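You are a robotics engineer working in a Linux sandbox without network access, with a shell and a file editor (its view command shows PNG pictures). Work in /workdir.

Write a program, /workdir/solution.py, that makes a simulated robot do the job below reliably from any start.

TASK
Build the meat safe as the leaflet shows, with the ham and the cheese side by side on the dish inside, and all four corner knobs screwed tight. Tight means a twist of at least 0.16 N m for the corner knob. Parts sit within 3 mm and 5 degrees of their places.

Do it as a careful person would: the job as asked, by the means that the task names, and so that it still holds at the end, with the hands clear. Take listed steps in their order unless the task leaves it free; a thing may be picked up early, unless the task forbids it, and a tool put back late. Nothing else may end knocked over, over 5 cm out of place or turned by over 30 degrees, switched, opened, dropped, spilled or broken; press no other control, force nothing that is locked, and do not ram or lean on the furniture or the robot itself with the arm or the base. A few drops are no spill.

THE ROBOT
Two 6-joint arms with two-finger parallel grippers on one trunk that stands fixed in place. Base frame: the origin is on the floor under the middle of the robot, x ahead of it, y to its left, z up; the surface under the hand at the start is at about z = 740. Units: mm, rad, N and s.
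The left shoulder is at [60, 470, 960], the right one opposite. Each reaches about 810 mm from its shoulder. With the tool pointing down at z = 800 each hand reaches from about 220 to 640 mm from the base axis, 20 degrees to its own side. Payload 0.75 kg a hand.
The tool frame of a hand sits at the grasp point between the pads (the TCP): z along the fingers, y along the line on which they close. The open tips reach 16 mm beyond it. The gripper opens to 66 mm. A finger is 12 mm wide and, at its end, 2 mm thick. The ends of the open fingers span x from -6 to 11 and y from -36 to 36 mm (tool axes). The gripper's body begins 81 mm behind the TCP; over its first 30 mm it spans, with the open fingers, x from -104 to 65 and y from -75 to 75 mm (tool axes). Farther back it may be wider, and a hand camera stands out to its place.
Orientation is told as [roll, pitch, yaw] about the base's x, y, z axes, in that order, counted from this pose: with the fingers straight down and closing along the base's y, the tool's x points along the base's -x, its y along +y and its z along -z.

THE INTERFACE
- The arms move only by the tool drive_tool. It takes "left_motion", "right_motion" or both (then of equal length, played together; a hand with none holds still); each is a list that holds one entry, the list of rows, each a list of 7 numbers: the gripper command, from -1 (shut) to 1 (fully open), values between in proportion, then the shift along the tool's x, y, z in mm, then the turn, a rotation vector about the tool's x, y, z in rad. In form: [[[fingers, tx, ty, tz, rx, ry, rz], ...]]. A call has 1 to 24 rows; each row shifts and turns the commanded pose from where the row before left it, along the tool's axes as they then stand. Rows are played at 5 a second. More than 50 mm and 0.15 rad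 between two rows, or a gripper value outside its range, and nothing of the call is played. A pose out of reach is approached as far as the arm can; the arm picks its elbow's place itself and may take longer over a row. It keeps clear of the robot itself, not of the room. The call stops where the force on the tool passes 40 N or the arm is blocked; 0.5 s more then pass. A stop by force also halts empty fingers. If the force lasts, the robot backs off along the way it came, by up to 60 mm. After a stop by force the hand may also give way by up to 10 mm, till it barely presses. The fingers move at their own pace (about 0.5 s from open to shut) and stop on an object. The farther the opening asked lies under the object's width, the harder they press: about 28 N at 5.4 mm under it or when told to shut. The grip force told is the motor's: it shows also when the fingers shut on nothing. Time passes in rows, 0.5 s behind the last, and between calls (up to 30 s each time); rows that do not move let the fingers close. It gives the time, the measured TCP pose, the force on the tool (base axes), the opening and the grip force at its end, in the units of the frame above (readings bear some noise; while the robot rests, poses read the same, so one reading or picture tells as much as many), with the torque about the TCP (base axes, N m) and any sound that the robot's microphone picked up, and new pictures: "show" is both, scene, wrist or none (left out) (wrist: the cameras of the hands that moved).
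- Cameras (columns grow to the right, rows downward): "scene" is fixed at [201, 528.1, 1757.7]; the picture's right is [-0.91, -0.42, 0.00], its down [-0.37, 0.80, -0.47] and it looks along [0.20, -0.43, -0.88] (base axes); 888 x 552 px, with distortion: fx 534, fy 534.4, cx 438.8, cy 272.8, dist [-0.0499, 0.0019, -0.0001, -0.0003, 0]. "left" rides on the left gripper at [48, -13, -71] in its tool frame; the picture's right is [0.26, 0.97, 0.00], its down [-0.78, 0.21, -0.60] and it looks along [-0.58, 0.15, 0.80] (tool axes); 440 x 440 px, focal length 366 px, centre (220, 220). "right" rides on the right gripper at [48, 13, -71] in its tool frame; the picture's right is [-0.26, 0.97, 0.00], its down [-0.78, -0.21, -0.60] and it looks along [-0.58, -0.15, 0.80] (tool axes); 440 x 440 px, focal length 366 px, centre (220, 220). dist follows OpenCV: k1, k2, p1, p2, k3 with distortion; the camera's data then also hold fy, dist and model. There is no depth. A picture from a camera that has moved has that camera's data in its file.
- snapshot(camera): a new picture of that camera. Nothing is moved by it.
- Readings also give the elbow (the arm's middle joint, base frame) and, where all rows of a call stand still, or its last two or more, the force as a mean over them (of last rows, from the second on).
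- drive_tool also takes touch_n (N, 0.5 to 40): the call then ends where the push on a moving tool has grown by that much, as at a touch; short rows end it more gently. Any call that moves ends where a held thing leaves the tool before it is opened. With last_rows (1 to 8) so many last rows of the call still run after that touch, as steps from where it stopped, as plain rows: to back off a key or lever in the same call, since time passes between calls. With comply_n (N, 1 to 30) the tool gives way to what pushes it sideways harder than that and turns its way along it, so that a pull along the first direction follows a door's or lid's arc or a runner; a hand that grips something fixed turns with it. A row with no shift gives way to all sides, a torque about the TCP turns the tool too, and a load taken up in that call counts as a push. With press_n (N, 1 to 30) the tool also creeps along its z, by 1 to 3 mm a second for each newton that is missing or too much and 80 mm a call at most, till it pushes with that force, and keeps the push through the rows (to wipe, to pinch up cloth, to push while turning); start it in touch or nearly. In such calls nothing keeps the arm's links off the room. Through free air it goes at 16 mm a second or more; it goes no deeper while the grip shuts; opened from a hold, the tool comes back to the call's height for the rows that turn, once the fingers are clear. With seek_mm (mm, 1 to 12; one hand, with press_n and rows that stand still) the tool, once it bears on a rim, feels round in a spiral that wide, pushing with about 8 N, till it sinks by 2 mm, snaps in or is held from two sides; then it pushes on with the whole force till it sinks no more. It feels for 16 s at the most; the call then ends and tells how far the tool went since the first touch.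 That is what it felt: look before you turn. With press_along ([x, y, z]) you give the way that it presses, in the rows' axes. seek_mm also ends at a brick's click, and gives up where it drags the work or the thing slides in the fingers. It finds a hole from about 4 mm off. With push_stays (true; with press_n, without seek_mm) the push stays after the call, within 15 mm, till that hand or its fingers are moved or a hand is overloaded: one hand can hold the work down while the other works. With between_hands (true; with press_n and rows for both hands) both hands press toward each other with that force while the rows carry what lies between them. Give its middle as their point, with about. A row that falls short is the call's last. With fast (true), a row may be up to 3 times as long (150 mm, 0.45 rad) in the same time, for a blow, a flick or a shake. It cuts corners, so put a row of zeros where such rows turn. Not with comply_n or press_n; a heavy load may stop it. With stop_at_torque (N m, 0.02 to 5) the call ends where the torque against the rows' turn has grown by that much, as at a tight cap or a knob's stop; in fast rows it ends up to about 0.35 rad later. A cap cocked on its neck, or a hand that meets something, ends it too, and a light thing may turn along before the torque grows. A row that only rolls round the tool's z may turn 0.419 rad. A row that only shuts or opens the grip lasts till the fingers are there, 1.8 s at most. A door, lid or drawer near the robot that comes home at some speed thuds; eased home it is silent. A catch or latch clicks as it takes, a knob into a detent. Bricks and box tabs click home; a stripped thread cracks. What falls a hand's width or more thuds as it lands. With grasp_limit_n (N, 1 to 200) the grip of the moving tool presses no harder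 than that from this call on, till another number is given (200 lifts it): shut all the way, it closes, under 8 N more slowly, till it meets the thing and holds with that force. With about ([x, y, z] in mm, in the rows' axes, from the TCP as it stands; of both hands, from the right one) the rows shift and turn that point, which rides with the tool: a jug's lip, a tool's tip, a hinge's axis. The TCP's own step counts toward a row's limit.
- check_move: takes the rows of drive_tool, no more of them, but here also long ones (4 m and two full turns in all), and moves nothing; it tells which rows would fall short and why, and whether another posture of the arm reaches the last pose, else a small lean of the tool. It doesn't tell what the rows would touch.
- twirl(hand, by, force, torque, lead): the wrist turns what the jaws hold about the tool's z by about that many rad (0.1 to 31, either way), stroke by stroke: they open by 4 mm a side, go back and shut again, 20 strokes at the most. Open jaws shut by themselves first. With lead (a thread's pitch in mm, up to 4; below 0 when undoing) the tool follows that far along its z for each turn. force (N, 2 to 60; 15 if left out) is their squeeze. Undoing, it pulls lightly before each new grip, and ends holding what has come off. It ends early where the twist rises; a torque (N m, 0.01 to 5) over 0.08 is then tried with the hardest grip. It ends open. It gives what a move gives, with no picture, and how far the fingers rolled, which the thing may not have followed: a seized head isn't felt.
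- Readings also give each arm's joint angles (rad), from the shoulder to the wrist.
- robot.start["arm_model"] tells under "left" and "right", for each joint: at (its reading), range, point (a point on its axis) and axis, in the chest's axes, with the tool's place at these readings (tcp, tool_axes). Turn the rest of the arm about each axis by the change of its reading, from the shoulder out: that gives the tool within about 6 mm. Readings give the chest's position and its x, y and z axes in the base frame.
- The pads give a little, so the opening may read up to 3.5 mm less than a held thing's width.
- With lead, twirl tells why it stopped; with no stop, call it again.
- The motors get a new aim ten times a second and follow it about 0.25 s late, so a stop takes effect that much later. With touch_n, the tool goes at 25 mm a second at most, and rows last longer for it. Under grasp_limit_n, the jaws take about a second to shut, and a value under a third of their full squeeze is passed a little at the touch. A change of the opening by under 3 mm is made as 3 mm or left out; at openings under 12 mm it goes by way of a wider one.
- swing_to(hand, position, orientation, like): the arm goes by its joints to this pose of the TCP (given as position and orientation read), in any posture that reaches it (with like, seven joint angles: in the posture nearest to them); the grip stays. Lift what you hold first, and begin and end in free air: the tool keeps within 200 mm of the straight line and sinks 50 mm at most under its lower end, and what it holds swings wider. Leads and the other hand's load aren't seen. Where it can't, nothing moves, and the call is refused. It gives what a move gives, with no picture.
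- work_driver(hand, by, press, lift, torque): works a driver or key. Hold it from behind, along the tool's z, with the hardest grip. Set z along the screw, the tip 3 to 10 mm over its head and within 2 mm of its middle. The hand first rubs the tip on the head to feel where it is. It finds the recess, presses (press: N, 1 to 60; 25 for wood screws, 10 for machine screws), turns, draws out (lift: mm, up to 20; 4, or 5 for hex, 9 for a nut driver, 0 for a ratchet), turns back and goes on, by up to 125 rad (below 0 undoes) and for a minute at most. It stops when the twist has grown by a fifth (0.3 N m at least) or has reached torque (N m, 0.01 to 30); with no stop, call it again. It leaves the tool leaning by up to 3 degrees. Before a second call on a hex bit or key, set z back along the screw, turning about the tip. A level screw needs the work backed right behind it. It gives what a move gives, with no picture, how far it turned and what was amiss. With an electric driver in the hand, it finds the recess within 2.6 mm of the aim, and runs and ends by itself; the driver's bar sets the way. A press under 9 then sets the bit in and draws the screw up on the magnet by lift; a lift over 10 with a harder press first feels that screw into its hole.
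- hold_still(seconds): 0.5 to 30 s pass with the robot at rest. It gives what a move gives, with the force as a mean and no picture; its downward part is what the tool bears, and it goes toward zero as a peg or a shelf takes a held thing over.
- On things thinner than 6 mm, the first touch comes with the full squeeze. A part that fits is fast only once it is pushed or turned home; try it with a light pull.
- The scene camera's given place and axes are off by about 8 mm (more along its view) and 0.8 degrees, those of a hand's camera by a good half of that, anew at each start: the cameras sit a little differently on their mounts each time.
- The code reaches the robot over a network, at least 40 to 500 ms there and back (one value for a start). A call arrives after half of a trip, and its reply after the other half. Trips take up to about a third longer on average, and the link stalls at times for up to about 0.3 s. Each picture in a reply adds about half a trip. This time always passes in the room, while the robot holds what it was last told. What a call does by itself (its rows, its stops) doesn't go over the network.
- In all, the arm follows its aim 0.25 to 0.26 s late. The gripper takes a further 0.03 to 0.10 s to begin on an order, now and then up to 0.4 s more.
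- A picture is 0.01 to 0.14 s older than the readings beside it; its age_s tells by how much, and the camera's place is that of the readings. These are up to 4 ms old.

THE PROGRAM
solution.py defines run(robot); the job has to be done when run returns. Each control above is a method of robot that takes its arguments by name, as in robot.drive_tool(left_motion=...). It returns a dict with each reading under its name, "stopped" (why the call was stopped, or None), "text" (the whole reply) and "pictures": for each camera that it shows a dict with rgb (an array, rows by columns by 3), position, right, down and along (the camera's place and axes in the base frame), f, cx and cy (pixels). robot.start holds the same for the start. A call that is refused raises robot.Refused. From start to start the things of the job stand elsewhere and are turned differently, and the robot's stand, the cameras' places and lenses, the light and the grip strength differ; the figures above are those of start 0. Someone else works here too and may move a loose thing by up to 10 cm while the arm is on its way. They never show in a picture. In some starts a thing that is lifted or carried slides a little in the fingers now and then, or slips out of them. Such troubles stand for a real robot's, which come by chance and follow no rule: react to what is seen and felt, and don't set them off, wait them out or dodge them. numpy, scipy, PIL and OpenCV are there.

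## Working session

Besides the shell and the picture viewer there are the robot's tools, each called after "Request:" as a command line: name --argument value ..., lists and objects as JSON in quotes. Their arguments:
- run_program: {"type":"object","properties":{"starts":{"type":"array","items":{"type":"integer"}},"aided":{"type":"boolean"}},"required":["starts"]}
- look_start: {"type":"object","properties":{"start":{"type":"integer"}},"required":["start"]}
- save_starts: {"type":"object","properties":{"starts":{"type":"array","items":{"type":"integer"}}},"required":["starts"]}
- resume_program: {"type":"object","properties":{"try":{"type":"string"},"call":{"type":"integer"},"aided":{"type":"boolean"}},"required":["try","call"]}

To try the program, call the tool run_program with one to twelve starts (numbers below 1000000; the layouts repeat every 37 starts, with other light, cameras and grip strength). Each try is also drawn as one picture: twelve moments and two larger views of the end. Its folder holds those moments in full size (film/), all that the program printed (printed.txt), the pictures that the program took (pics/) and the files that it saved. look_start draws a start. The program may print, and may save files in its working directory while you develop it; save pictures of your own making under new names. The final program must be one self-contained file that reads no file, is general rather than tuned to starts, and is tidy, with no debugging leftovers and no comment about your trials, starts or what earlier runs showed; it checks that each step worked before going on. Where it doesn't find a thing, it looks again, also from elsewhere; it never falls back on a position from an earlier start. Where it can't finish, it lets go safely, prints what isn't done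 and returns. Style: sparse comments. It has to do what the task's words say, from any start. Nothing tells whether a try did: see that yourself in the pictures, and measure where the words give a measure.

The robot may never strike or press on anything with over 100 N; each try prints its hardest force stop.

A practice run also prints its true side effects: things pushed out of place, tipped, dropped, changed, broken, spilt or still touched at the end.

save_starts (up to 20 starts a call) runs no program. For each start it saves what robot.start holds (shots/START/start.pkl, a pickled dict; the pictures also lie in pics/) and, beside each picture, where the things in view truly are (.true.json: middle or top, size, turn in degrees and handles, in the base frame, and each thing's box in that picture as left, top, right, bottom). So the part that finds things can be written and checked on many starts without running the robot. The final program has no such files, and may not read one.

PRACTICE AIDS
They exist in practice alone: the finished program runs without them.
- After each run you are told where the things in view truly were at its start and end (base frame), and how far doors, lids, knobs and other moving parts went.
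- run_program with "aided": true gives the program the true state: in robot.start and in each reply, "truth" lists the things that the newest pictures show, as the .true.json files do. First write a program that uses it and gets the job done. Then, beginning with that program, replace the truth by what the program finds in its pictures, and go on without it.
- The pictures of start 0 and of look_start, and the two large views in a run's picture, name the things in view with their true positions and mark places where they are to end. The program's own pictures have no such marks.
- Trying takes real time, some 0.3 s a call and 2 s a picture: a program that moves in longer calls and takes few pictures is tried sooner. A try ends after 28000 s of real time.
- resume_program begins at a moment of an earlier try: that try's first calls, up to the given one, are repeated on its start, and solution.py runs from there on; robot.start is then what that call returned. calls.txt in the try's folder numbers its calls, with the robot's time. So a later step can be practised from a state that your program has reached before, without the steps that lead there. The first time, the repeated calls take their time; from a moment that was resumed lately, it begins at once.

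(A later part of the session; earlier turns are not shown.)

```bash
cd /workdir; ls; wc -l src/*.py
```

```text
a1.py
a2.py
a3.py
a4.py
b1.py
b2.py
b3.py
b4.py
b5.py
b6.py
c1.py
c2.py
cal1.pkl
cal1.py
cal2.py
cal3.py
cal4.py
d1.py
d2.py
d3.py
d4.py
d5.py
e1.py
e10.py
e11.py
e12.py
e13.py
e14.py
e15.py
e16.py
e17.py
e2.py
e3.py
e4.py
e5.py
e6.py
e7.py
e8.py
e9.py
ev.py
exp1.py
exp10.py
exp11.py
exp12.py
exp13.py
exp14.py
exp15.py
exp15a.py
exp16.py
exp17.py
exp2.py
exp3.py
exp4.py
exp5.py
exp6.py
exp7.py
exp8.py
exp9.py
final.py
fr1.py
kin0.py
lay.py
lib0.py
m1.py
m2.py
m3.py
m4.py
m5.py
mk.sh
montage.py
o1.txt
o2.txt
off.py
pics
pl1.py
plot.py
runs
s1.py
s2.py
shots
solution.py
src
src_bak1
src_bak2
src_bak3
src_bak4
src_bak5
src_bak6
src_bak7
st.py
start0
sub.py
t1.py
t2.py
t3.py
t4.py
t5.py
v
vw.py
   134 src/10_math.py
   200 src/20_arm.py
   326 src/30_vision.py
   203 src/40_parts.py
    59 src/50_calib.py
   145 src/60_rig.py
   181 src/70_survey.py
   189 src/75_plan.py
   420 src/80_handle.py
   175 src/85_job.py
    19 src/90_run.py
    79 src/dev.py
  2130 total
```

```bash
cd /workdir; cat src/10_math.py src/20_arm.py src/30_vision.py
```

```text
"""Builds the meat safe with both arms. Units: mm, rad, N; poses are 4x4 matrices."""
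import collections
import itertools
from contextlib import suppress
from functools import partial

import cv2
import numpy as np
from scipy.optimize import least_squares
from scipy.spatial.transform import Rotation

inv = np.linalg.inv
norm = np.linalg.norm
rad = np.radians
TABLE = 740.0
DOWN = np.diag([-1.0, 1.0, -1.0])


class Failed(Exception):
    """A step could not be done."""


class Again(Failed):
    """A step went wrong in a way that another go may mend; lost is a thing that has to be looked for."""

    def __init__(self, what, lost=None):
        super().__init__(what)
        self.lost = lost


# ---------------------------------------------------------------- geometry

def rot_x(a):
    c, s = np.cos(a), np.sin(a)
    return np.array([[1, 0, 0], [0, c, -s], [0, s, c]])


def rot_y(a):
    c, s = np.cos(a), np.sin(a)
    return np.array([[c, 0, s], [0, 1, 0], [-s, 0, c]])


def rot_z(a):
    c, s = np.cos(a), np.sin(a)
    return np.array([[c, -s, 0], [s, c, 0], [0, 0, 1]])


def pose(p=(0, 0, 0), R=None):
    T = np.eye(4)
    T[:3, 3] = p
    if R is not None:
        T[:3, :3] = R
    return T


def flat(x, y, z, yaw=0.0):
    return pose((x, y, z), rot_z(yaw))


def twist(v):
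    return pose(v[:3], cv2.Rodrigues(np.array(v[3:6], float))[0])


def untwist(T):
    return np.r_[T[:3, 3], Rotation.from_matrix(T[:3, :3]).as_rotvec()]


def apply(T, points):
    return np.asarray(points, float) @ T[:3, :3].T + T[:3, 3]


def shifted(T, d):
    return pose(T[:3, 3] + d, T[:3, :3])


def raised(T, dz):
    return shifted(T, (0, 0, dz))


def blend(A, B, t):
    turn = untwist(inv(A) @ B)[3:]
    return pose(A[:3, 3] * (1 - t) + B[:3, 3] * t, A[:3, :3] @ cv2.Rodrigues(turn * t)[0])


def wrap(a, period=2 * np.pi):
    return (a + period / 2) % period - period / 2


def yaw_of(T):
    return np.arctan2(T[1, 0], T[0, 0])


def lean_of(T):
    return np.arccos(np.clip(T[2, 2], -1, 1))


def hand(p, yaw=0.0, tilt=0.0, roll=0.0):
    """Tool pose: fingers down, then tipped by tilt toward the heading yaw."""
    return pose(p, rot_z(yaw) @ rot_y(-tilt) @ rot_x(roll) @ DOWN)


def boxes(*corners):
    """Boxes given by their low and high corners, each as a 3x5 array of axes, middle and half sizes."""
    return np.array([np.c_[np.eye(3), np.add(a, b) / 2, np.abs(np.subtract(b, a)) / 2] for a, b in corners]).reshape(-1, 3, 5)


def moved(T, B):
    out = np.concatenate([T[:3, :3] @ B[:, :, :4], B[:, :, 4:]], axis=2)
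    out[:, :, 3] += T[:3, 3]
    return out


def gap(A, B, enough=60.0):
    """The least separation of any box of A from any of B; below zero where they overlap."""
    d = B[None, :, :, 3] - A[:, None, :, 3]
    rough = (np.abs(np.einsum("abi,bij->abj", d, B[:, :, :3])) - B[:, :, 4]).max(2) - norm(A[:, :, 4], axis=1)[:, None]
    i, j = np.nonzero(rough < enough)
    if not len(i):
        return enough
    a, b = A[i], B[j]
    u, v = a[:, :, :3].transpose(0, 2, 1), b[:, :, :3].transpose(0, 2, 1)
    axes = np.concatenate([u, v, np.cross(u[:, :, None], v[:, None]).reshape(-1, 9, 3) + 1e-9], axis=1)
    axes /= norm(axes, axis=2, keepdims=True)
    apart = np.abs(axes @ d[i, j][..., None]) - np.abs(axes @ a[:, :, :3]) @ a[:, :, 4:] - np.abs(axes @ b[:, :, :3]) @ b[:, :, 4:]
    return min(enough, apart.max(1).min())


def hidden(points, eye, B):
    """Which points the boxes hide from the eye."""
    start = np.einsum("pbi,bij->pbj", points[:, None] - B[:, :, 3], B[:, :, :3])
    ray = np.einsum("bi,bij->bj", eye - B[:, :, 3], B[:, :, :3]) - start + 1e-9
    a, b = (0.35 - B[:, :, 4] - start) / ray, (B[:, :, 4] - 0.35 - start) / ray
    enter, leave = np.minimum(a, b).max(2), np.maximum(a, b).min(2)
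    return ((enter < leave) & (leave > 0) & (enter < 1)).any(1)


# ---------------------------------------------------------------- arms

UPPER = np.array([59.55, 0.0, 300.0])
FOREARM = 300.0
TOOL = 199.8
OPEN = 66.0
LOW = np.array([-3.0, -1.7, 0.52, -2.9, 0.22, -2.99])
HIGH = np.array([3.0, 1.21, 3.0, 2.9, 2.14, 2.99])
SOFTNESS = np.array([0, 18, 33, 42, 40, 0]) * 1e-6
FINGER = boxes(((-7.5, 0, 16), (8.5, 4.5, 9)), ((-10.5, 0, 9), (10.5, 9, -3)), ((-15, 0, -3), (15, 15, -20)),
               ((-20, 0, -20), (20, 23, -40)), ((-25, 0, -40), (25, 31, -62)))
GRIPPER = boxes(((-22, -75, -60), (22, 75, -105)), ((35, -33, -62), (66, 33, -97)), ((-105, -25, -86), (-45, 25, -142)),
                ((-60, -34, -81), (50, 34, -135)), ((-34, -34, -135), (34, 34, -225)))
LIMB = boxes(((-32, -32, -20), (32, 32, FOREARM + 20)))


def fingers(opening):
    one = moved(pose((0, opening / 2, 0)), FINGER)
    return np.concatenate([one, moved(pose(R=np.diag([1.0, -1.0, 1.0])), one)])


class Arm:
    """One arm: its calibrated kinematics, and motion that allows for sag and joint friction."""

    def __init__(self, rig, side):
        self.rig, self.side = rig, side
        model = rig.robot.start["arm_model"][side]
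        self.shoulder = np.add(model["point"][1], (0, 0, round(rig.robot.start["chest position"][2])))
        self.sign = np.sign(model["axis"][0][2])
        self.read(rig.robot.start)
        picture = rig.robot.start["pictures"][side]
        self.nominal_mount = inv(self.forward(self.q)) @ camera_pose(picture)
        self.calibrate(np.zeros(17))
        self.bias = np.array([0, -8, 0, 0, 1, 0]) * 1e-3
        self.band = np.array([5, 11, 8.5, 3, 3, 5]) * 1e-3
        self.cmd = self.q + self.sag(self.q)
        self.synced = False
        self.opening = OPEN
        self.held = None
        self.reserved = boxes()

    def calibrate(self, v):
        """v: joint offsets (6), camera mount error (6), shift (3) and tilt (2) of the arm's foot."""
        self.errors = v
        self.mount = self.nominal_mount @ twist(v[6:12])
        self.root = pose(self.shoulder) @ twist(np.r_[v[12:17], 0]) @ pose(-self.shoulder)
        self.unroot = inv(self.root)

    def links(self, q):
        A = rot_z(self.sign * q[0]) @ rot_y(q[1])
        B = A @ rot_y(q[2])
        R = B @ rot_z(self.sign * q[3]) @ rot_y(q[4]) @ rot_z(self.sign * q[5])
        elbow = self.shoulder + A @ UPPER
        wrist = elbow + B[:, 2] * FOREARM
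        return pose(elbow, B), pose(wrist + R[:, 2] * TOOL, R)

    def forward(self, q):
        return self.links(q)[1]

    def body(self, q=None, opening=None, load=None):
        """Boxes round forearm, gripper and fingers, and round a load given in the tool's axes."""
        forearm, T = (self.root @ link for link in self.links((self.q if q is None else q) + self.errors[:6]))
        parts = [GRIPPER, fingers(self.width if opening is None else opening)] + ([] if load is None else [load])
        return np.concatenate([moved(forearm, LIMB), moved(T, np.concatenate(parts))])

    def inverse(self, T):
        w = T[:3, 3] - TOOL * T[:3, 2] - self.shoulder
        upper, kink = norm(UPPER), np.arctan2(UPPER[0], UPPER[2])
        c = (w @ w - upper ** 2 - FOREARM ** 2) / (2 * upper * FOREARM)
        if abs(c) >= 1:
            return None
        bend, waist = np.arccos(c), np.arctan2(w[1], w[0])
        lift = np.arctan2(norm(w[:2]), w[2]) - np.arctan2(FOREARM * np.sin(bend), upper + FOREARM * c)
        M = (rot_z(waist) @ rot_y(lift + bend)).T @ T[:3, :3]
        return np.array([self.sign * waist, lift - kink, bend + kink, self.sign * np.arctan2(M[1, 2], M[0, 2]),
                         np.arccos(np.clip(M[2, 2], -1, 1)), self.sign * np.arctan2(M[2, 1], -M[2, 0])])

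    def tool(self, q=None):
        """Where the TCP truly is at the readings q."""
        return self.root @ self.forward((self.q if q is None else q) + self.errors[:6])

    def heading(self, point):
        return np.arctan2(*(point - self.shoulder)[1::-1])

    def joints(self, T, margin=0.0):
        """The readings at which the TCP truly is at T, or None if out of reach."""
        q = self.inverse(self.unroot @ T)
        if q is None:
            return None
        q = q - self.errors[:6]
        room = margin * np.array([0, 0.2, 1, 1, 1, 0.7])
        return q if np.all(q > LOW + room) and np.all(q < HIGH - room) else None

    def read(self, reply):
        side = self.side
        q = np.array(reply[side + "_joint angles"])[[0, 1, 3, 4, 5, 6]]
        told = pose(reply[side + "_position"], Rotation.from_euler("xyz", reply[side + "_orientation"]).as_matrix() @ DOWN)
        here = self.forward(q)
        weight = np.array([14, 14, 14, 2500, 2500, 2500])
        J = np.array([untwist(inv(here) @ self.forward(q + 1e-5 * e)) / 1e-5 * weight for e in np.eye(6)]).T
        self.q = q + np.linalg.solve(J.T @ J + 2500 ** 2 * np.eye(6), J.T @ (untwist(inv(here) @ told) * weight))
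        self.width = reply[side + "_grip_width"]
        self.force = np.array(reply[side + "_wrist_force"])
        self.twist = reply[side + "_moment"][2]

    def jacobian(self, q):
        return np.array([self.forward(q + 1e-4 * e)[:3, 3] for e in np.eye(6)] - self.forward(q)[:3, 3]).T / 1e-4

    def sag(self, q):
        """How far the command has to lie beyond q to bear the arm's weight."""
        return self.bias + self.jacobian(q)[2] * SOFTNESS

    def lose_sync(self):
        self.cmd, self.synced = self.q + self.sag(self.q), False

    def sync(self):
        """In free air, makes the commanded pose known again."""
        if not self.synced:
            with suppress(Again):
                self.swing(self.q)

    def swing(self, q):
        cmd = q + self.sag(q)
        T = self.forward(cmd)
        angles = Rotation.from_matrix(T[:3, :3] @ DOWN).as_euler("xyz")
        self.rig.call("swing_to", hand=self.side, position=T[:3, 3].tolist(), orientation=angles.tolist(),
                      like=np.insert(cmd, 2, 0).tolist())
        self.cmd, self.synced = cmd, True

    def drive(self, steps, **options):
        rows = [[2 * self.opening / OPEN - 1, *map(float, step)] for step in steps]
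        for k in range(0, len(rows), 24):
            reply = self.rig.call("drive_tool", **{self.side + "_motion": [rows[k:k + 24]]}, **options)
            if reply["stopped"]:
                self.lose_sync()
                raise Again(f"{self.side} arm stopped: {reply['stopped']}")

    def play(self, cmds, rest=0):
        """Drives through the commanded joint angles cmds, one row each."""
        steps, T = [], self.forward(self.cmd)
        for cmd in cmds:
            goal = self.forward(cmd)
            step = untwist(inv(T) @ goal)
            parts = int(max(norm(step[:3]) / 49, norm(step[3:]) / 0.148)) + 1
            way = [blend(T, goal, k / parts) for k in range(parts + 1)]
            steps += [untwist(inv(a) @ b) for a, b in zip(way, way[1:])]
            T, self.cmd = goal, cmd
        self.drive(steps + [[0] * 6] * rest)

    def roll(self, turn, rest=0):
        """Turns the tool about its own z, by the last joint alone."""
        count = int(abs(turn) / 0.41) + 1
        self.cmd = self.cmd + (0, 0, 0, 0, 0, self.sign * turn)
        self.drive([[0, 0, 0, 0, 0, turn / count]] * count + [[0] * 6] * rest)

    def line(self, q, goal, step):
        """Joint angles along the straight way from q to the pose goal; None if the way leaves the arm's reach."""
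        start = self.tool(q)
        gap = untwist(inv(start) @ goal)
        count = int(max(norm(gap[:3]) / step, norm(gap[3:]) / min(0.13, step / 150))) + 1
        way = [self.joints(blend(start, goal, k / count), -0.04) for k in range(1, count + 1)]
        if any(w is None for w in way) or np.abs(np.diff([q] + way, axis=0)).max() > 0.4:
            return None
        return way

    def follow(self, way, rest=0, free=True):
        """Goes through the joint angles of way, leading each joint by its friction, which it learns in free air."""
        cmds, last = [], self.q
        lead = np.clip(self.cmd - self.q - self.sag(self.q), -self.band, self.band)
        for q in way:
            lead = np.clip(lead + 4 * (q - last), -self.band, self.band)
            cmds.append(q + self.sag(q) + lead)
            last = q
        self.play(cmds, rest)
        if free and self.synced and last[2] > LOW[2] + 0.08 and norm(self.tool()[:3, 3] - self.tool(last)[:3, 3]) < 14:
            whole = np.clip(last - self.q, -0.02, 0.02) * (np.abs(lead) > 0.95 * self.band)
            miss = np.clip(whole, -0.007, 0.007)
            self.bias = self.bias + 0.2 * miss + 0.4 * (whole - miss)
            self.band = np.clip(self.band + 0.06 * miss * np.sign(lead), 0.001, 0.03)

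    def move(self, *goals, step=25.0, rest=0, free=True):
        """Straight moves, step mm a row."""
        way = [self.q]
        for goal in goals:
            part = self.line(way[-1], goal, step)
            if part is None:
                raise Again(f"the {self.side} arm cannot reach {goal[:3, 3].round()}")
            way += part
        self.follow(way[1:], rest, free)

    def jaws(self, opening, force=200, rest=2):
        self.opening = float(np.clip(opening, 0, OPEN))
        self.drive([[0] * 6] * rest, grasp_limit_n=force)


def camera_pose(picture):
    u, _, vt = np.linalg.svd(np.array([picture["right"], picture["down"], picture["along"]], float).T)
    return pose(picture["position"], u @ vt)


# ---------------------------------------------------------------- seeing

BRIGHT = np.array([0.45, 0.45, 0.1])
TILTS = (0, 0.2, 0.35, 0.5, 0.6, 0.7, 0.8, 0.9, -0.2, -0.35, -0.5, -0.6, -0.7)
UP = np.array([0.0, 0.0, 1.0])
FINGER_OUTLINE = np.array([(x, y, z) for z, half, thick in ((17, 7, 4), (-30, 18, 22), (-62, 26, 34))
                           for x in (-half, half) for y in (-1, thick)], float)
Grasp = collections.namedtuple("Grasp", "cost pose entry doubt", defaults=[None, 0.0])


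class Shape:
    """Sample points on a part's edges, with boxes for the room it takes (solid) and for what it hides (opaque).

    An edge point has a place, a direction, the normals of its two faces, a flag for when both faces show (1 the
    first is the brighter, 0 either may be, -1 no edge is seen) and a tint: the colour that the part has more of
    than its surroundings. Pure parts are seen by that colour alone.
    """

    def __init__(self, tint, solid, opaque=None, pure=False, top=None):
        self.tint, self.pure = np.array(tint, float), pure
        self.top = self.tint if top is None else top
        self.solid, self.opaque = solid, solid if opaque is None else opaque
        self.edges = np.zeros((0, 16))
        self.hulls, self.grasps, self.falls = [], [], ()
        self.round, self.wobble, self.rough = False, 1.0, 0.0

    def on_table(self, x, y, yaw=0.0, fall=0.0):
        """The part's pose on the table, standing or fallen over toward yaw."""
        B = moved(pose(R=rot_y(fall)), self.solid)
        return pose((x, y, TABLE - (B[:, 2, 3] - (np.abs(B[:, 2, :3]) * B[:, :, 4]).sum(1)).min()), rot_z(yaw) @ rot_y(fall))

    def hold(self, width, opening, spots, force=200, rise=30, tilts=TILTS, leans=(0,), skews=(0,), squares=1.0, core=slice(None), short=0):
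< truncated lines 369-374 >
...ot @ flat(0, 0, 0, skew) @ twist(np.r_[0, 0, 0, lean * np.cross(UP, G[:3, 1])]) @ inv(pivot) @ G
            if lean:
                entry = raised(entry, max(0, 3 - gap(moved(entry, fingers(opening)), boxes(((-300, -300, -99), (300, 300, 0))))))
            if gap(moved(entry, GRIPPER), self.solid) > 4 and gap(moved(entry, fingers(opening)), self.solid[core]) > 0.5:
                cost += 2 * tilt ** 2 + 0.3 * (tilt < 0) + 5 * abs(lean) + 4 * abs(skew)
                self.grasps.append(Grasp(cost, blend(entry, G, squares), entry, np.hypot(lean, skew) * (1 - squares) / 2))
        self.grasps.sort(key=lambda g: g.cost)

    def line(self, a, b, first, second, crease, step=4.0, trim=1.0):
        a, b = np.array(a, float), np.array(b, float)
        length = norm(b - a)
        count = max(1, round((length - 2 * trim) / step))
        t = trim + (np.arange(count) + 0.5) / count * (length - 2 * trim)
        d = (b - a) / length
        tint = self.top if first[2] > 0.9 else self.tint
        rows = np.hstack([a + t[:, None] * d, np.tile(np.r_[d, first, second, crease, tint], (count, 1))])
        self.edges = np.vstack([self.edges, rows])

    def rim(self, outline, z, facing=1, crease=1, step=4.0, trim=1.0):
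        """outline runs anticlockwise round solid material, clockwise round a hole."""
        for a, b in zip(outline, np.roll(outline, -1, 0)):
            out = np.array([b[1] - a[1], a[0] - b[0], 0]) / norm(b - a)
            self.line((*a, z), (*b, z), facing * UP, out, crease, step, trim)

    def uprights(self, outline, low, high, crease=0, step=6.0):
        for before, a, after in zip(np.roll(outline, 1, 0), outline, np.roll(outline, -1, 0)):
            faces = [np.array([d[1], -d[0], 0]) / norm(d) for d in (a - before, after - a)]
            self.line((*a, low), (*a, high), *faces, crease, step)

    def hull(self, points, tint, count=48):
        """A rounded part of the shape, whose outline depends on where it is seen from."""
        self.hulls.append((points, np.broadcast_to(tint, points.shape), count))

    def seen_from(self, eye):
        rows = [self.edges]
        for body, tints, count in self.hulls:
            rays = body - eye
            axes = np.linalg.svd(rays.mean(0)[None])[2]
            order = cv2.convexHull((rays @ axes[1:].T / (rays @ axes[:1].T)).astype(np.float32), returnPoints=False)[:, 0]
            ring = body[order]
            sides = np.roll(ring, -1, 0) - ring
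            ends = np.cumsum(norm(sides, axis=1))
            marks = np.arange(0.5, count) / count * ends[-1]
            k = np.searchsorted(ends, marks)
            along = sides[k] / norm(sides[k], axis=1)[:, None]
            points = ring[k] + sides[k] + along * (marks - ends[k])[:, None]
            front = (eye - points) / norm(eye - points, axis=1)[:, None]
            out = np.cross(along, front)
            out *= (np.sign((out * (points - ring.mean(0))).sum(1)) / norm(out, axis=1))[:, None]
            rows.append(np.c_[points, along, front, out - 0.3 * front, -np.ones(count), tints[order[k]]])
        return np.vstack(rows)


def turned(*profile):
    """Points on a round body with these radii and heights."""
    return np.vstack([np.c_[circle(radius, 32), np.full(32, z)] for radius, z in profile])


def rectangle(half_x, half_y, x=0.0, y=0.0):
    return np.array([(1, -1), (1, 1), (-1, 1), (-1, -1)]) * (half_x, half_y) + (x, y)


def circle(radius, count=16, x=0.0, y=0.0):
    a = np.arange(count) * 2 * np.pi / count
    return np.c_[np.cos(a), np.sin(a)] * radius / np.cos(np.pi / count) + (x, y)


class Thing:
    """A part at the pose T. It stands on another thing, or on the table; grip is its pose in the hand that holds it."""

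    def __init__(self, name, shape, T, on=None):
        self.name, self.shape, self.T, self.on = name, shape, T, on
        self.grip, self.origin, self.doubt = None, None, 0.0


class View:
    """A hand camera's picture with the camera's calibrated pose."""

    def __init__(self, picture, arm):
        self.rgb, self.arm, self.q = picture["rgb"], arm, arm.q.copy()
        self.f, self.centre = picture["f"], np.array([picture["cx"], picture["cy"]]) - 0.5
        self.size = np.array(self.rgb.shape[1::-1])
        self.image = cv2.GaussianBlur(self.rgb.astype(np.float32), (0, 0), 0.7)
        self.T = arm.tool() @ arm.mount
        self.blockers = arm.rig.other(arm).body()
        self.carried = {a.held: (a, a.tool()) for a in arm.rig.arms if a.held}
        self.free = np.ones(self.rgb.shape[:2], np.uint8)
        for side in (-1, 1):
            finger = apply(arm.tool(), (FINGER_OUTLINE + (0, arm.width / 2, 0)) * (1, side, 1))
            cv2.fillConvexPoly(self.free, cv2.convexHull(self.project(finger)[0].astype(np.int32)), 0)

    def undo(self, thing):
        """The motion that takes a held thing back to where it was when the picture was taken."""
        arm, then = self.carried.get(thing, (None, None))
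        return then @ inv(arm.tool()) if arm and arm.held is thing else np.eye(4)

    def project(self, points, T=None):
        local = apply(inv(self.T if T is None else T), points)
        return local[..., :2] / np.maximum(local[..., 2:], 1) * self.f + self.centre, local

    def shows(self, uv):
        inside = np.all((uv > 3) & (uv < self.size - 4), axis=-1)
        at = np.clip(uv + 0.5, 0, self.size - 1).astype(int)
        return inside & (self.free[at[..., 1], at[..., 0]] > 0)

    def on_plane(self, uv, z):
        rays = np.c_[(np.atleast_2d(uv) - self.centre) / self.f, np.ones(len(np.atleast_2d(uv)))] @ self.T[:3, :3].T
        return self.T[:3, 3] + rays * (z - self.T[2, 3]) / np.minimum(rays[:, 2:], -1e-3)


def opaque(things):
    return np.concatenate([boxes()] + [moved(t.T, t.shape.opaque) for t in things])


def solid(things):
    return np.concatenate([boxes()] + [moved(t.T, t.shape.solid) for t in things])


def outline(view, thing, T, camera, cover):
    """The edge points of thing at T that face the camera: places on it, pixels, normals and expected colour steps."""
    eye = apply(inv(T), camera[:3, 3])
    E = thing.shape.seen_from(eye)
    sight = eye - E[:, :3]
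    sight /= norm(sight, axis=1)[:, None]
    a, b = (sight * E[:, 6:9]).sum(1), (sight * E[:, 9:12]).sum(1)
    crease = (a > 0) & (b > 0)
    keep = (np.maximum(a, b) > 0.04) & ~(crease & (E[:, 12] < 0))
    keep[keep] = ~hidden(apply(T, E[keep, :3]), camera[:3, 3], cover)
    E, a, crease = E[keep], a[keep], crease[keep]
    uv = view.project(apply(T, E[:, :3]), camera)[0]
    along = view.project(apply(T, E[:, :3] + 0.1 * E[:, 3:6]), camera)[0] - uv
    normal = along[:, ::-1] * (1, -1) / (norm(along, axis=1)[:, None] + 1e-12)
    face, edge = np.where(a[:, None] > 0, E[:, 6:9], E[:, 9:12]), np.where(a[:, None] > 0, E[:, 9:12], E[:, 6:9])
    into = (edge * face).sum(1)[:, None] * face - edge
    inward = view.project(apply(T, E[:, :3] + 0.1 * into), camera)[0] - uv
    normal *= np.where((inward * normal).sum(1) < 0, -1, 1)[:, None]
    want = np.where(crease[:, None], E[:, 12:13] * BRIGHT, np.where(a[:, None] > 0, E[:, 13:], thing.shape.tint))
    return E[:, :3], uv, normal, want


def find_edges(view, uv, normal, want, pure, reach):
    """Looks along each normal for the likeliest edge; gives its offset in pixels and its contrast."""
    t = np.arange(-reach - 1.5, reach + 1.6, 0.5)
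    profile = 0
    for k in (-1.2, 0, 1.2):
        grid = ((uv + k * normal[:, ::-1] * (1, -1))[:, None] + t[:, None] * normal[:, None]).astype(np.float32)
        profile = profile + cv2.remap(view.image, grid, None, cv2.INTER_LINEAR, borderMode=cv2.BORDER_REPLICATE) / 3
    step = profile[:, 4:] - profile[:, :-4]
    level = (profile[:, 4:] + profile[:, :-4]) / 2 + 20
    t = t[2:-2]
    agree = (step / level * want[:, None]).sum(2)
    size = norm(step, axis=2)
    contrast = size / level.mean(2) / 1.73
    if pure:
        size = contrast = np.where(want.min(1, keepdims=True) < -1, agree, contrast)
    peak = np.zeros(size.shape, bool)
    peak[:, 1:-1] = (size[:, 1:-1] >= size[:, :-2]) & (size[:, 1:-1] > size[:, 2:])
    contrast = np.clip(contrast, 0, 0.3) * peak * np.where(agree < -0.01, 0.15, 1)
    j = np.clip((contrast * np.exp(-(t / reach) ** 2)).argmax(1), 1, len(t) - 2)
    i = np.arange(len(uv))
    a, b, c = size[i, j - 1], size[i, j], size[i, j + 1]
    return t[j] + 0.5 * np.clip(0.5 * (a - c) / np.minimum(a - 2 * b + c, -1e-9), -1, 1), contrast[i, j]


class Freedom:
    """Lets things move together: sigma is how far, along and about the axes of frame."""

    def __init__(self, things, sigma, frame=None):
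        self.things = list(things)
        self.frame = (self.things[0].T if frame is None else frame).copy()
        self.sigma = np.maximum(np.array(sigma, float), [1e-3] * 3 + [1e-6] * 3)
        self.x = np.zeros(6)
        self.spread = self.sigma

    def motion(self):
        return self.frame @ twist(self.x) @ inv(self.frame)


def resting(things, shift, turn, frame=None, height=0.3):
    return Freedom(things, (shift, shift, height, 0, 0, turn), pose(things[0].T[:3, 3]) if frame is None else frame)


STEADY = (0.3, 0.3, 0.3, 1e-3, 1e-3, 1e-3)
FAIR = (0.5, 0.5, 0.5, 2e-3, 2e-3, 2e-3)
LOOSE = (1.0, 1.0, 1.0, 4e-3, 4e-3, 4e-3)
FINE = (4, 3, 2.5, 2)
WIDE = (10, 7, 5, 3.5, 2.5, 2)


def fit(views, freedoms, world, reaches=FINE, camera=STEADY, riders=()):
    """Moves the freed things till their edges lie on those in the views; gives each one's share of edges found."""
    things = list(dict.fromkeys(t for f in freedoms for t in f.things))
    world = list(dict.fromkeys(list(world) + things))
    first = {t: t.T.copy() for t in things}
    eyes = [Freedom([], camera, v.T) for v in views]
    blocks = list(freedoms) + eyes
    prior = np.concatenate([b.sigma for b in blocks]) ** -2

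    def place():
        for t in things:
            t.T = first[t]
            for f in reversed(freedoms):
                if t in f.things:
                    t.T = f.motion() @ t.T

    for reach in reaches:
        matches, shown = [], dict.fromkeys(things, 0)
        for view, eye in zip(views, eyes):
            cover = np.concatenate([view.blockers] + [moved(view.undo(t) @ t.T, t.shape.opaque) for t in world])
            for t in (t for t in things if t not in riders):
                points, uv, normal, want = outline(view, t, view.undo(t) @ t.T, eye.frame @ twist(eye.x), cover)
                ok = view.shows(uv + reach * normal) & view.shows(uv - reach * normal)
                if not ok.any():
                    continue
                points, uv, normal = points[ok], uv[ok], normal[ok]
                offset, contrast = find_edges(view, uv, normal, want[ok], t.shape.pure, reach)
                shown[t] += len(points)
                ok = contrast > 0.035
                matches.append((view, eye, inv(view.undo(t)) @ eye.frame, t, points[ok], normal[ok], (uv + offset[:, None] * normal)[ok],
                                np.minimum(contrast[ok] / 0.15, 1)))
        for _ in range(4):
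            x = np.concatenate([b.x for b in blocks])
            H, g, found = np.diag(prior), prior * x, dict.fromkeys(things, 0)
            for view, eye, lens, t, points, normal, target, trust in matches:
                C = lens @ twist(eye.x)
                X = apply(t.T, points)
                uv, local = view.project(X, C)
                r = ((uv - target) * normal).sum(1)
                slope = np.c_[normal, -(normal * local[:, :2]).sum(1) / local[:, 2]] * view.f / local[:, 2:] @ C[:3, :3].T
                J = np.zeros((len(r), len(x)))
                for k, b in enumerate(blocks):
                    if b is eye or t in b.things:
                        F = lens if b is eye else b.frame
                        part = np.c_[slope @ F[:3, :3], np.cross(X - apply(F, b.x[:3]), slope) @ F[:3, :3]]
                        J[:, 6 * k:6 * k + 6] = -part if b is eye else part
                w = trust / (1 + (r / (0.25 * reach)) ** 2) / (0.35 * reach) ** 2
                H += J.T @ (J * w[:, None])
                g += J.T @ (w * r)
                found[t] += (np.abs(r) < np.maximum(1.1, t.shape.rough * view.f / local[:, 2])).sum()
            x = x - np.linalg.solve(H, g)
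            for k, b in enumerate(blocks):
                b.x = x[6 * k:6 * k + 6]
            place()
    covariance = inv(H)
    for k, b in enumerate(blocks):
        b.covariance = covariance[6 * k:6 * k + 6, 6 * k:6 * k + 6]
        b.spread = np.sqrt(np.diag(b.covariance))
    for t in things:
        t.found, t.shown = found[t], shown[t]
    return [found[t] / max(shown[t], 12) for t in things]


def scan(views, things, frame, half, yaws, step, keep=3):
    """Tries the things, as one body, on a grid in frame's x-y plane; gives the motions that suit the views best, in order."""
    xs, ys = (np.arange(-int(h / step), int(h / step) + 1) * step for h in np.broadcast_to(half, 2))
    grid = np.array([(x, y, 0) for x in xs for y in ys], float) @ frame[:3, :3].T
    scores = np.zeros((len(yaws), len(grid)))
    turns = [frame @ pose(R=rot_z(a)) @ inv(frame) for a in yaws]
    for view in views:
        blur = np.clip(0.55 * step * view.f / norm(frame[:3, 3] - view.T[:3, 3]), 1.0, 7.0)
        soft = cv2.GaussianBlur(np.log(view.image + 20), (0, 0), blur) * blur * 2.5 / 8
        slopes = np.stack([cv2.Sobel(soft, -1, 1, 0), cv2.Sobel(soft, -1, 0, 1)], 2).reshape(*soft.shape[:2], 6)
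        usable = cv2.erode(view.free, np.ones((3, 3)), iterations=int(blur), borderValue=0)
        slopes *= usable[..., None]
        shifts = (grid @ view.T[:3, :3]).astype(np.float32)
        for thing, (k, turn) in itertools.product(things, enumerate(turns)):
            T = turn @ thing.T
            points, _, normal, want = outline(view, thing, T, view.T, moved(turn, opaque(things)))
            pick = np.nonzero(want.any(1))[0]
            pick = pick[::max(1, len(pick) * len(things) // 110)]
            if not len(pick):
                continue
            local = view.project(apply(T, points[pick]))[1].astype(np.float32)[None] + shifts[:, None]
            uv = local[..., :2] / np.maximum(local[..., 2:], 1) * np.float32(view.f) + view.centre.astype(np.float32)
            weights = (normal[pick, :, None] * want[pick, None, :]).reshape(-1, 6).astype(np.float32)
            value = 0
            for channels in (slice(0, 3), slice(3, 6)):
                seen = cv2.remap(np.ascontiguousarray(slopes[..., channels]), uv, None, cv2.INTER_LINEAR)
                value = value + np.einsum("gpc,pc->gp", seen, weights[:, channels])
            scores[k] += np.clip(value / 0.3, -0.7, 1).sum(1)
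    best = []
    for _ in range(keep):
        k, j = np.unravel_index(scores.argmax(), scores.shape)
        best.append(pose(grid[j]) @ turns[k])
        near = np.abs(np.arange(len(yaws)) - k) <= 2
        scores[np.ix_(near, norm(grid - grid[j], axis=1) < 3.1 * step)] = -np.inf
    return best
```

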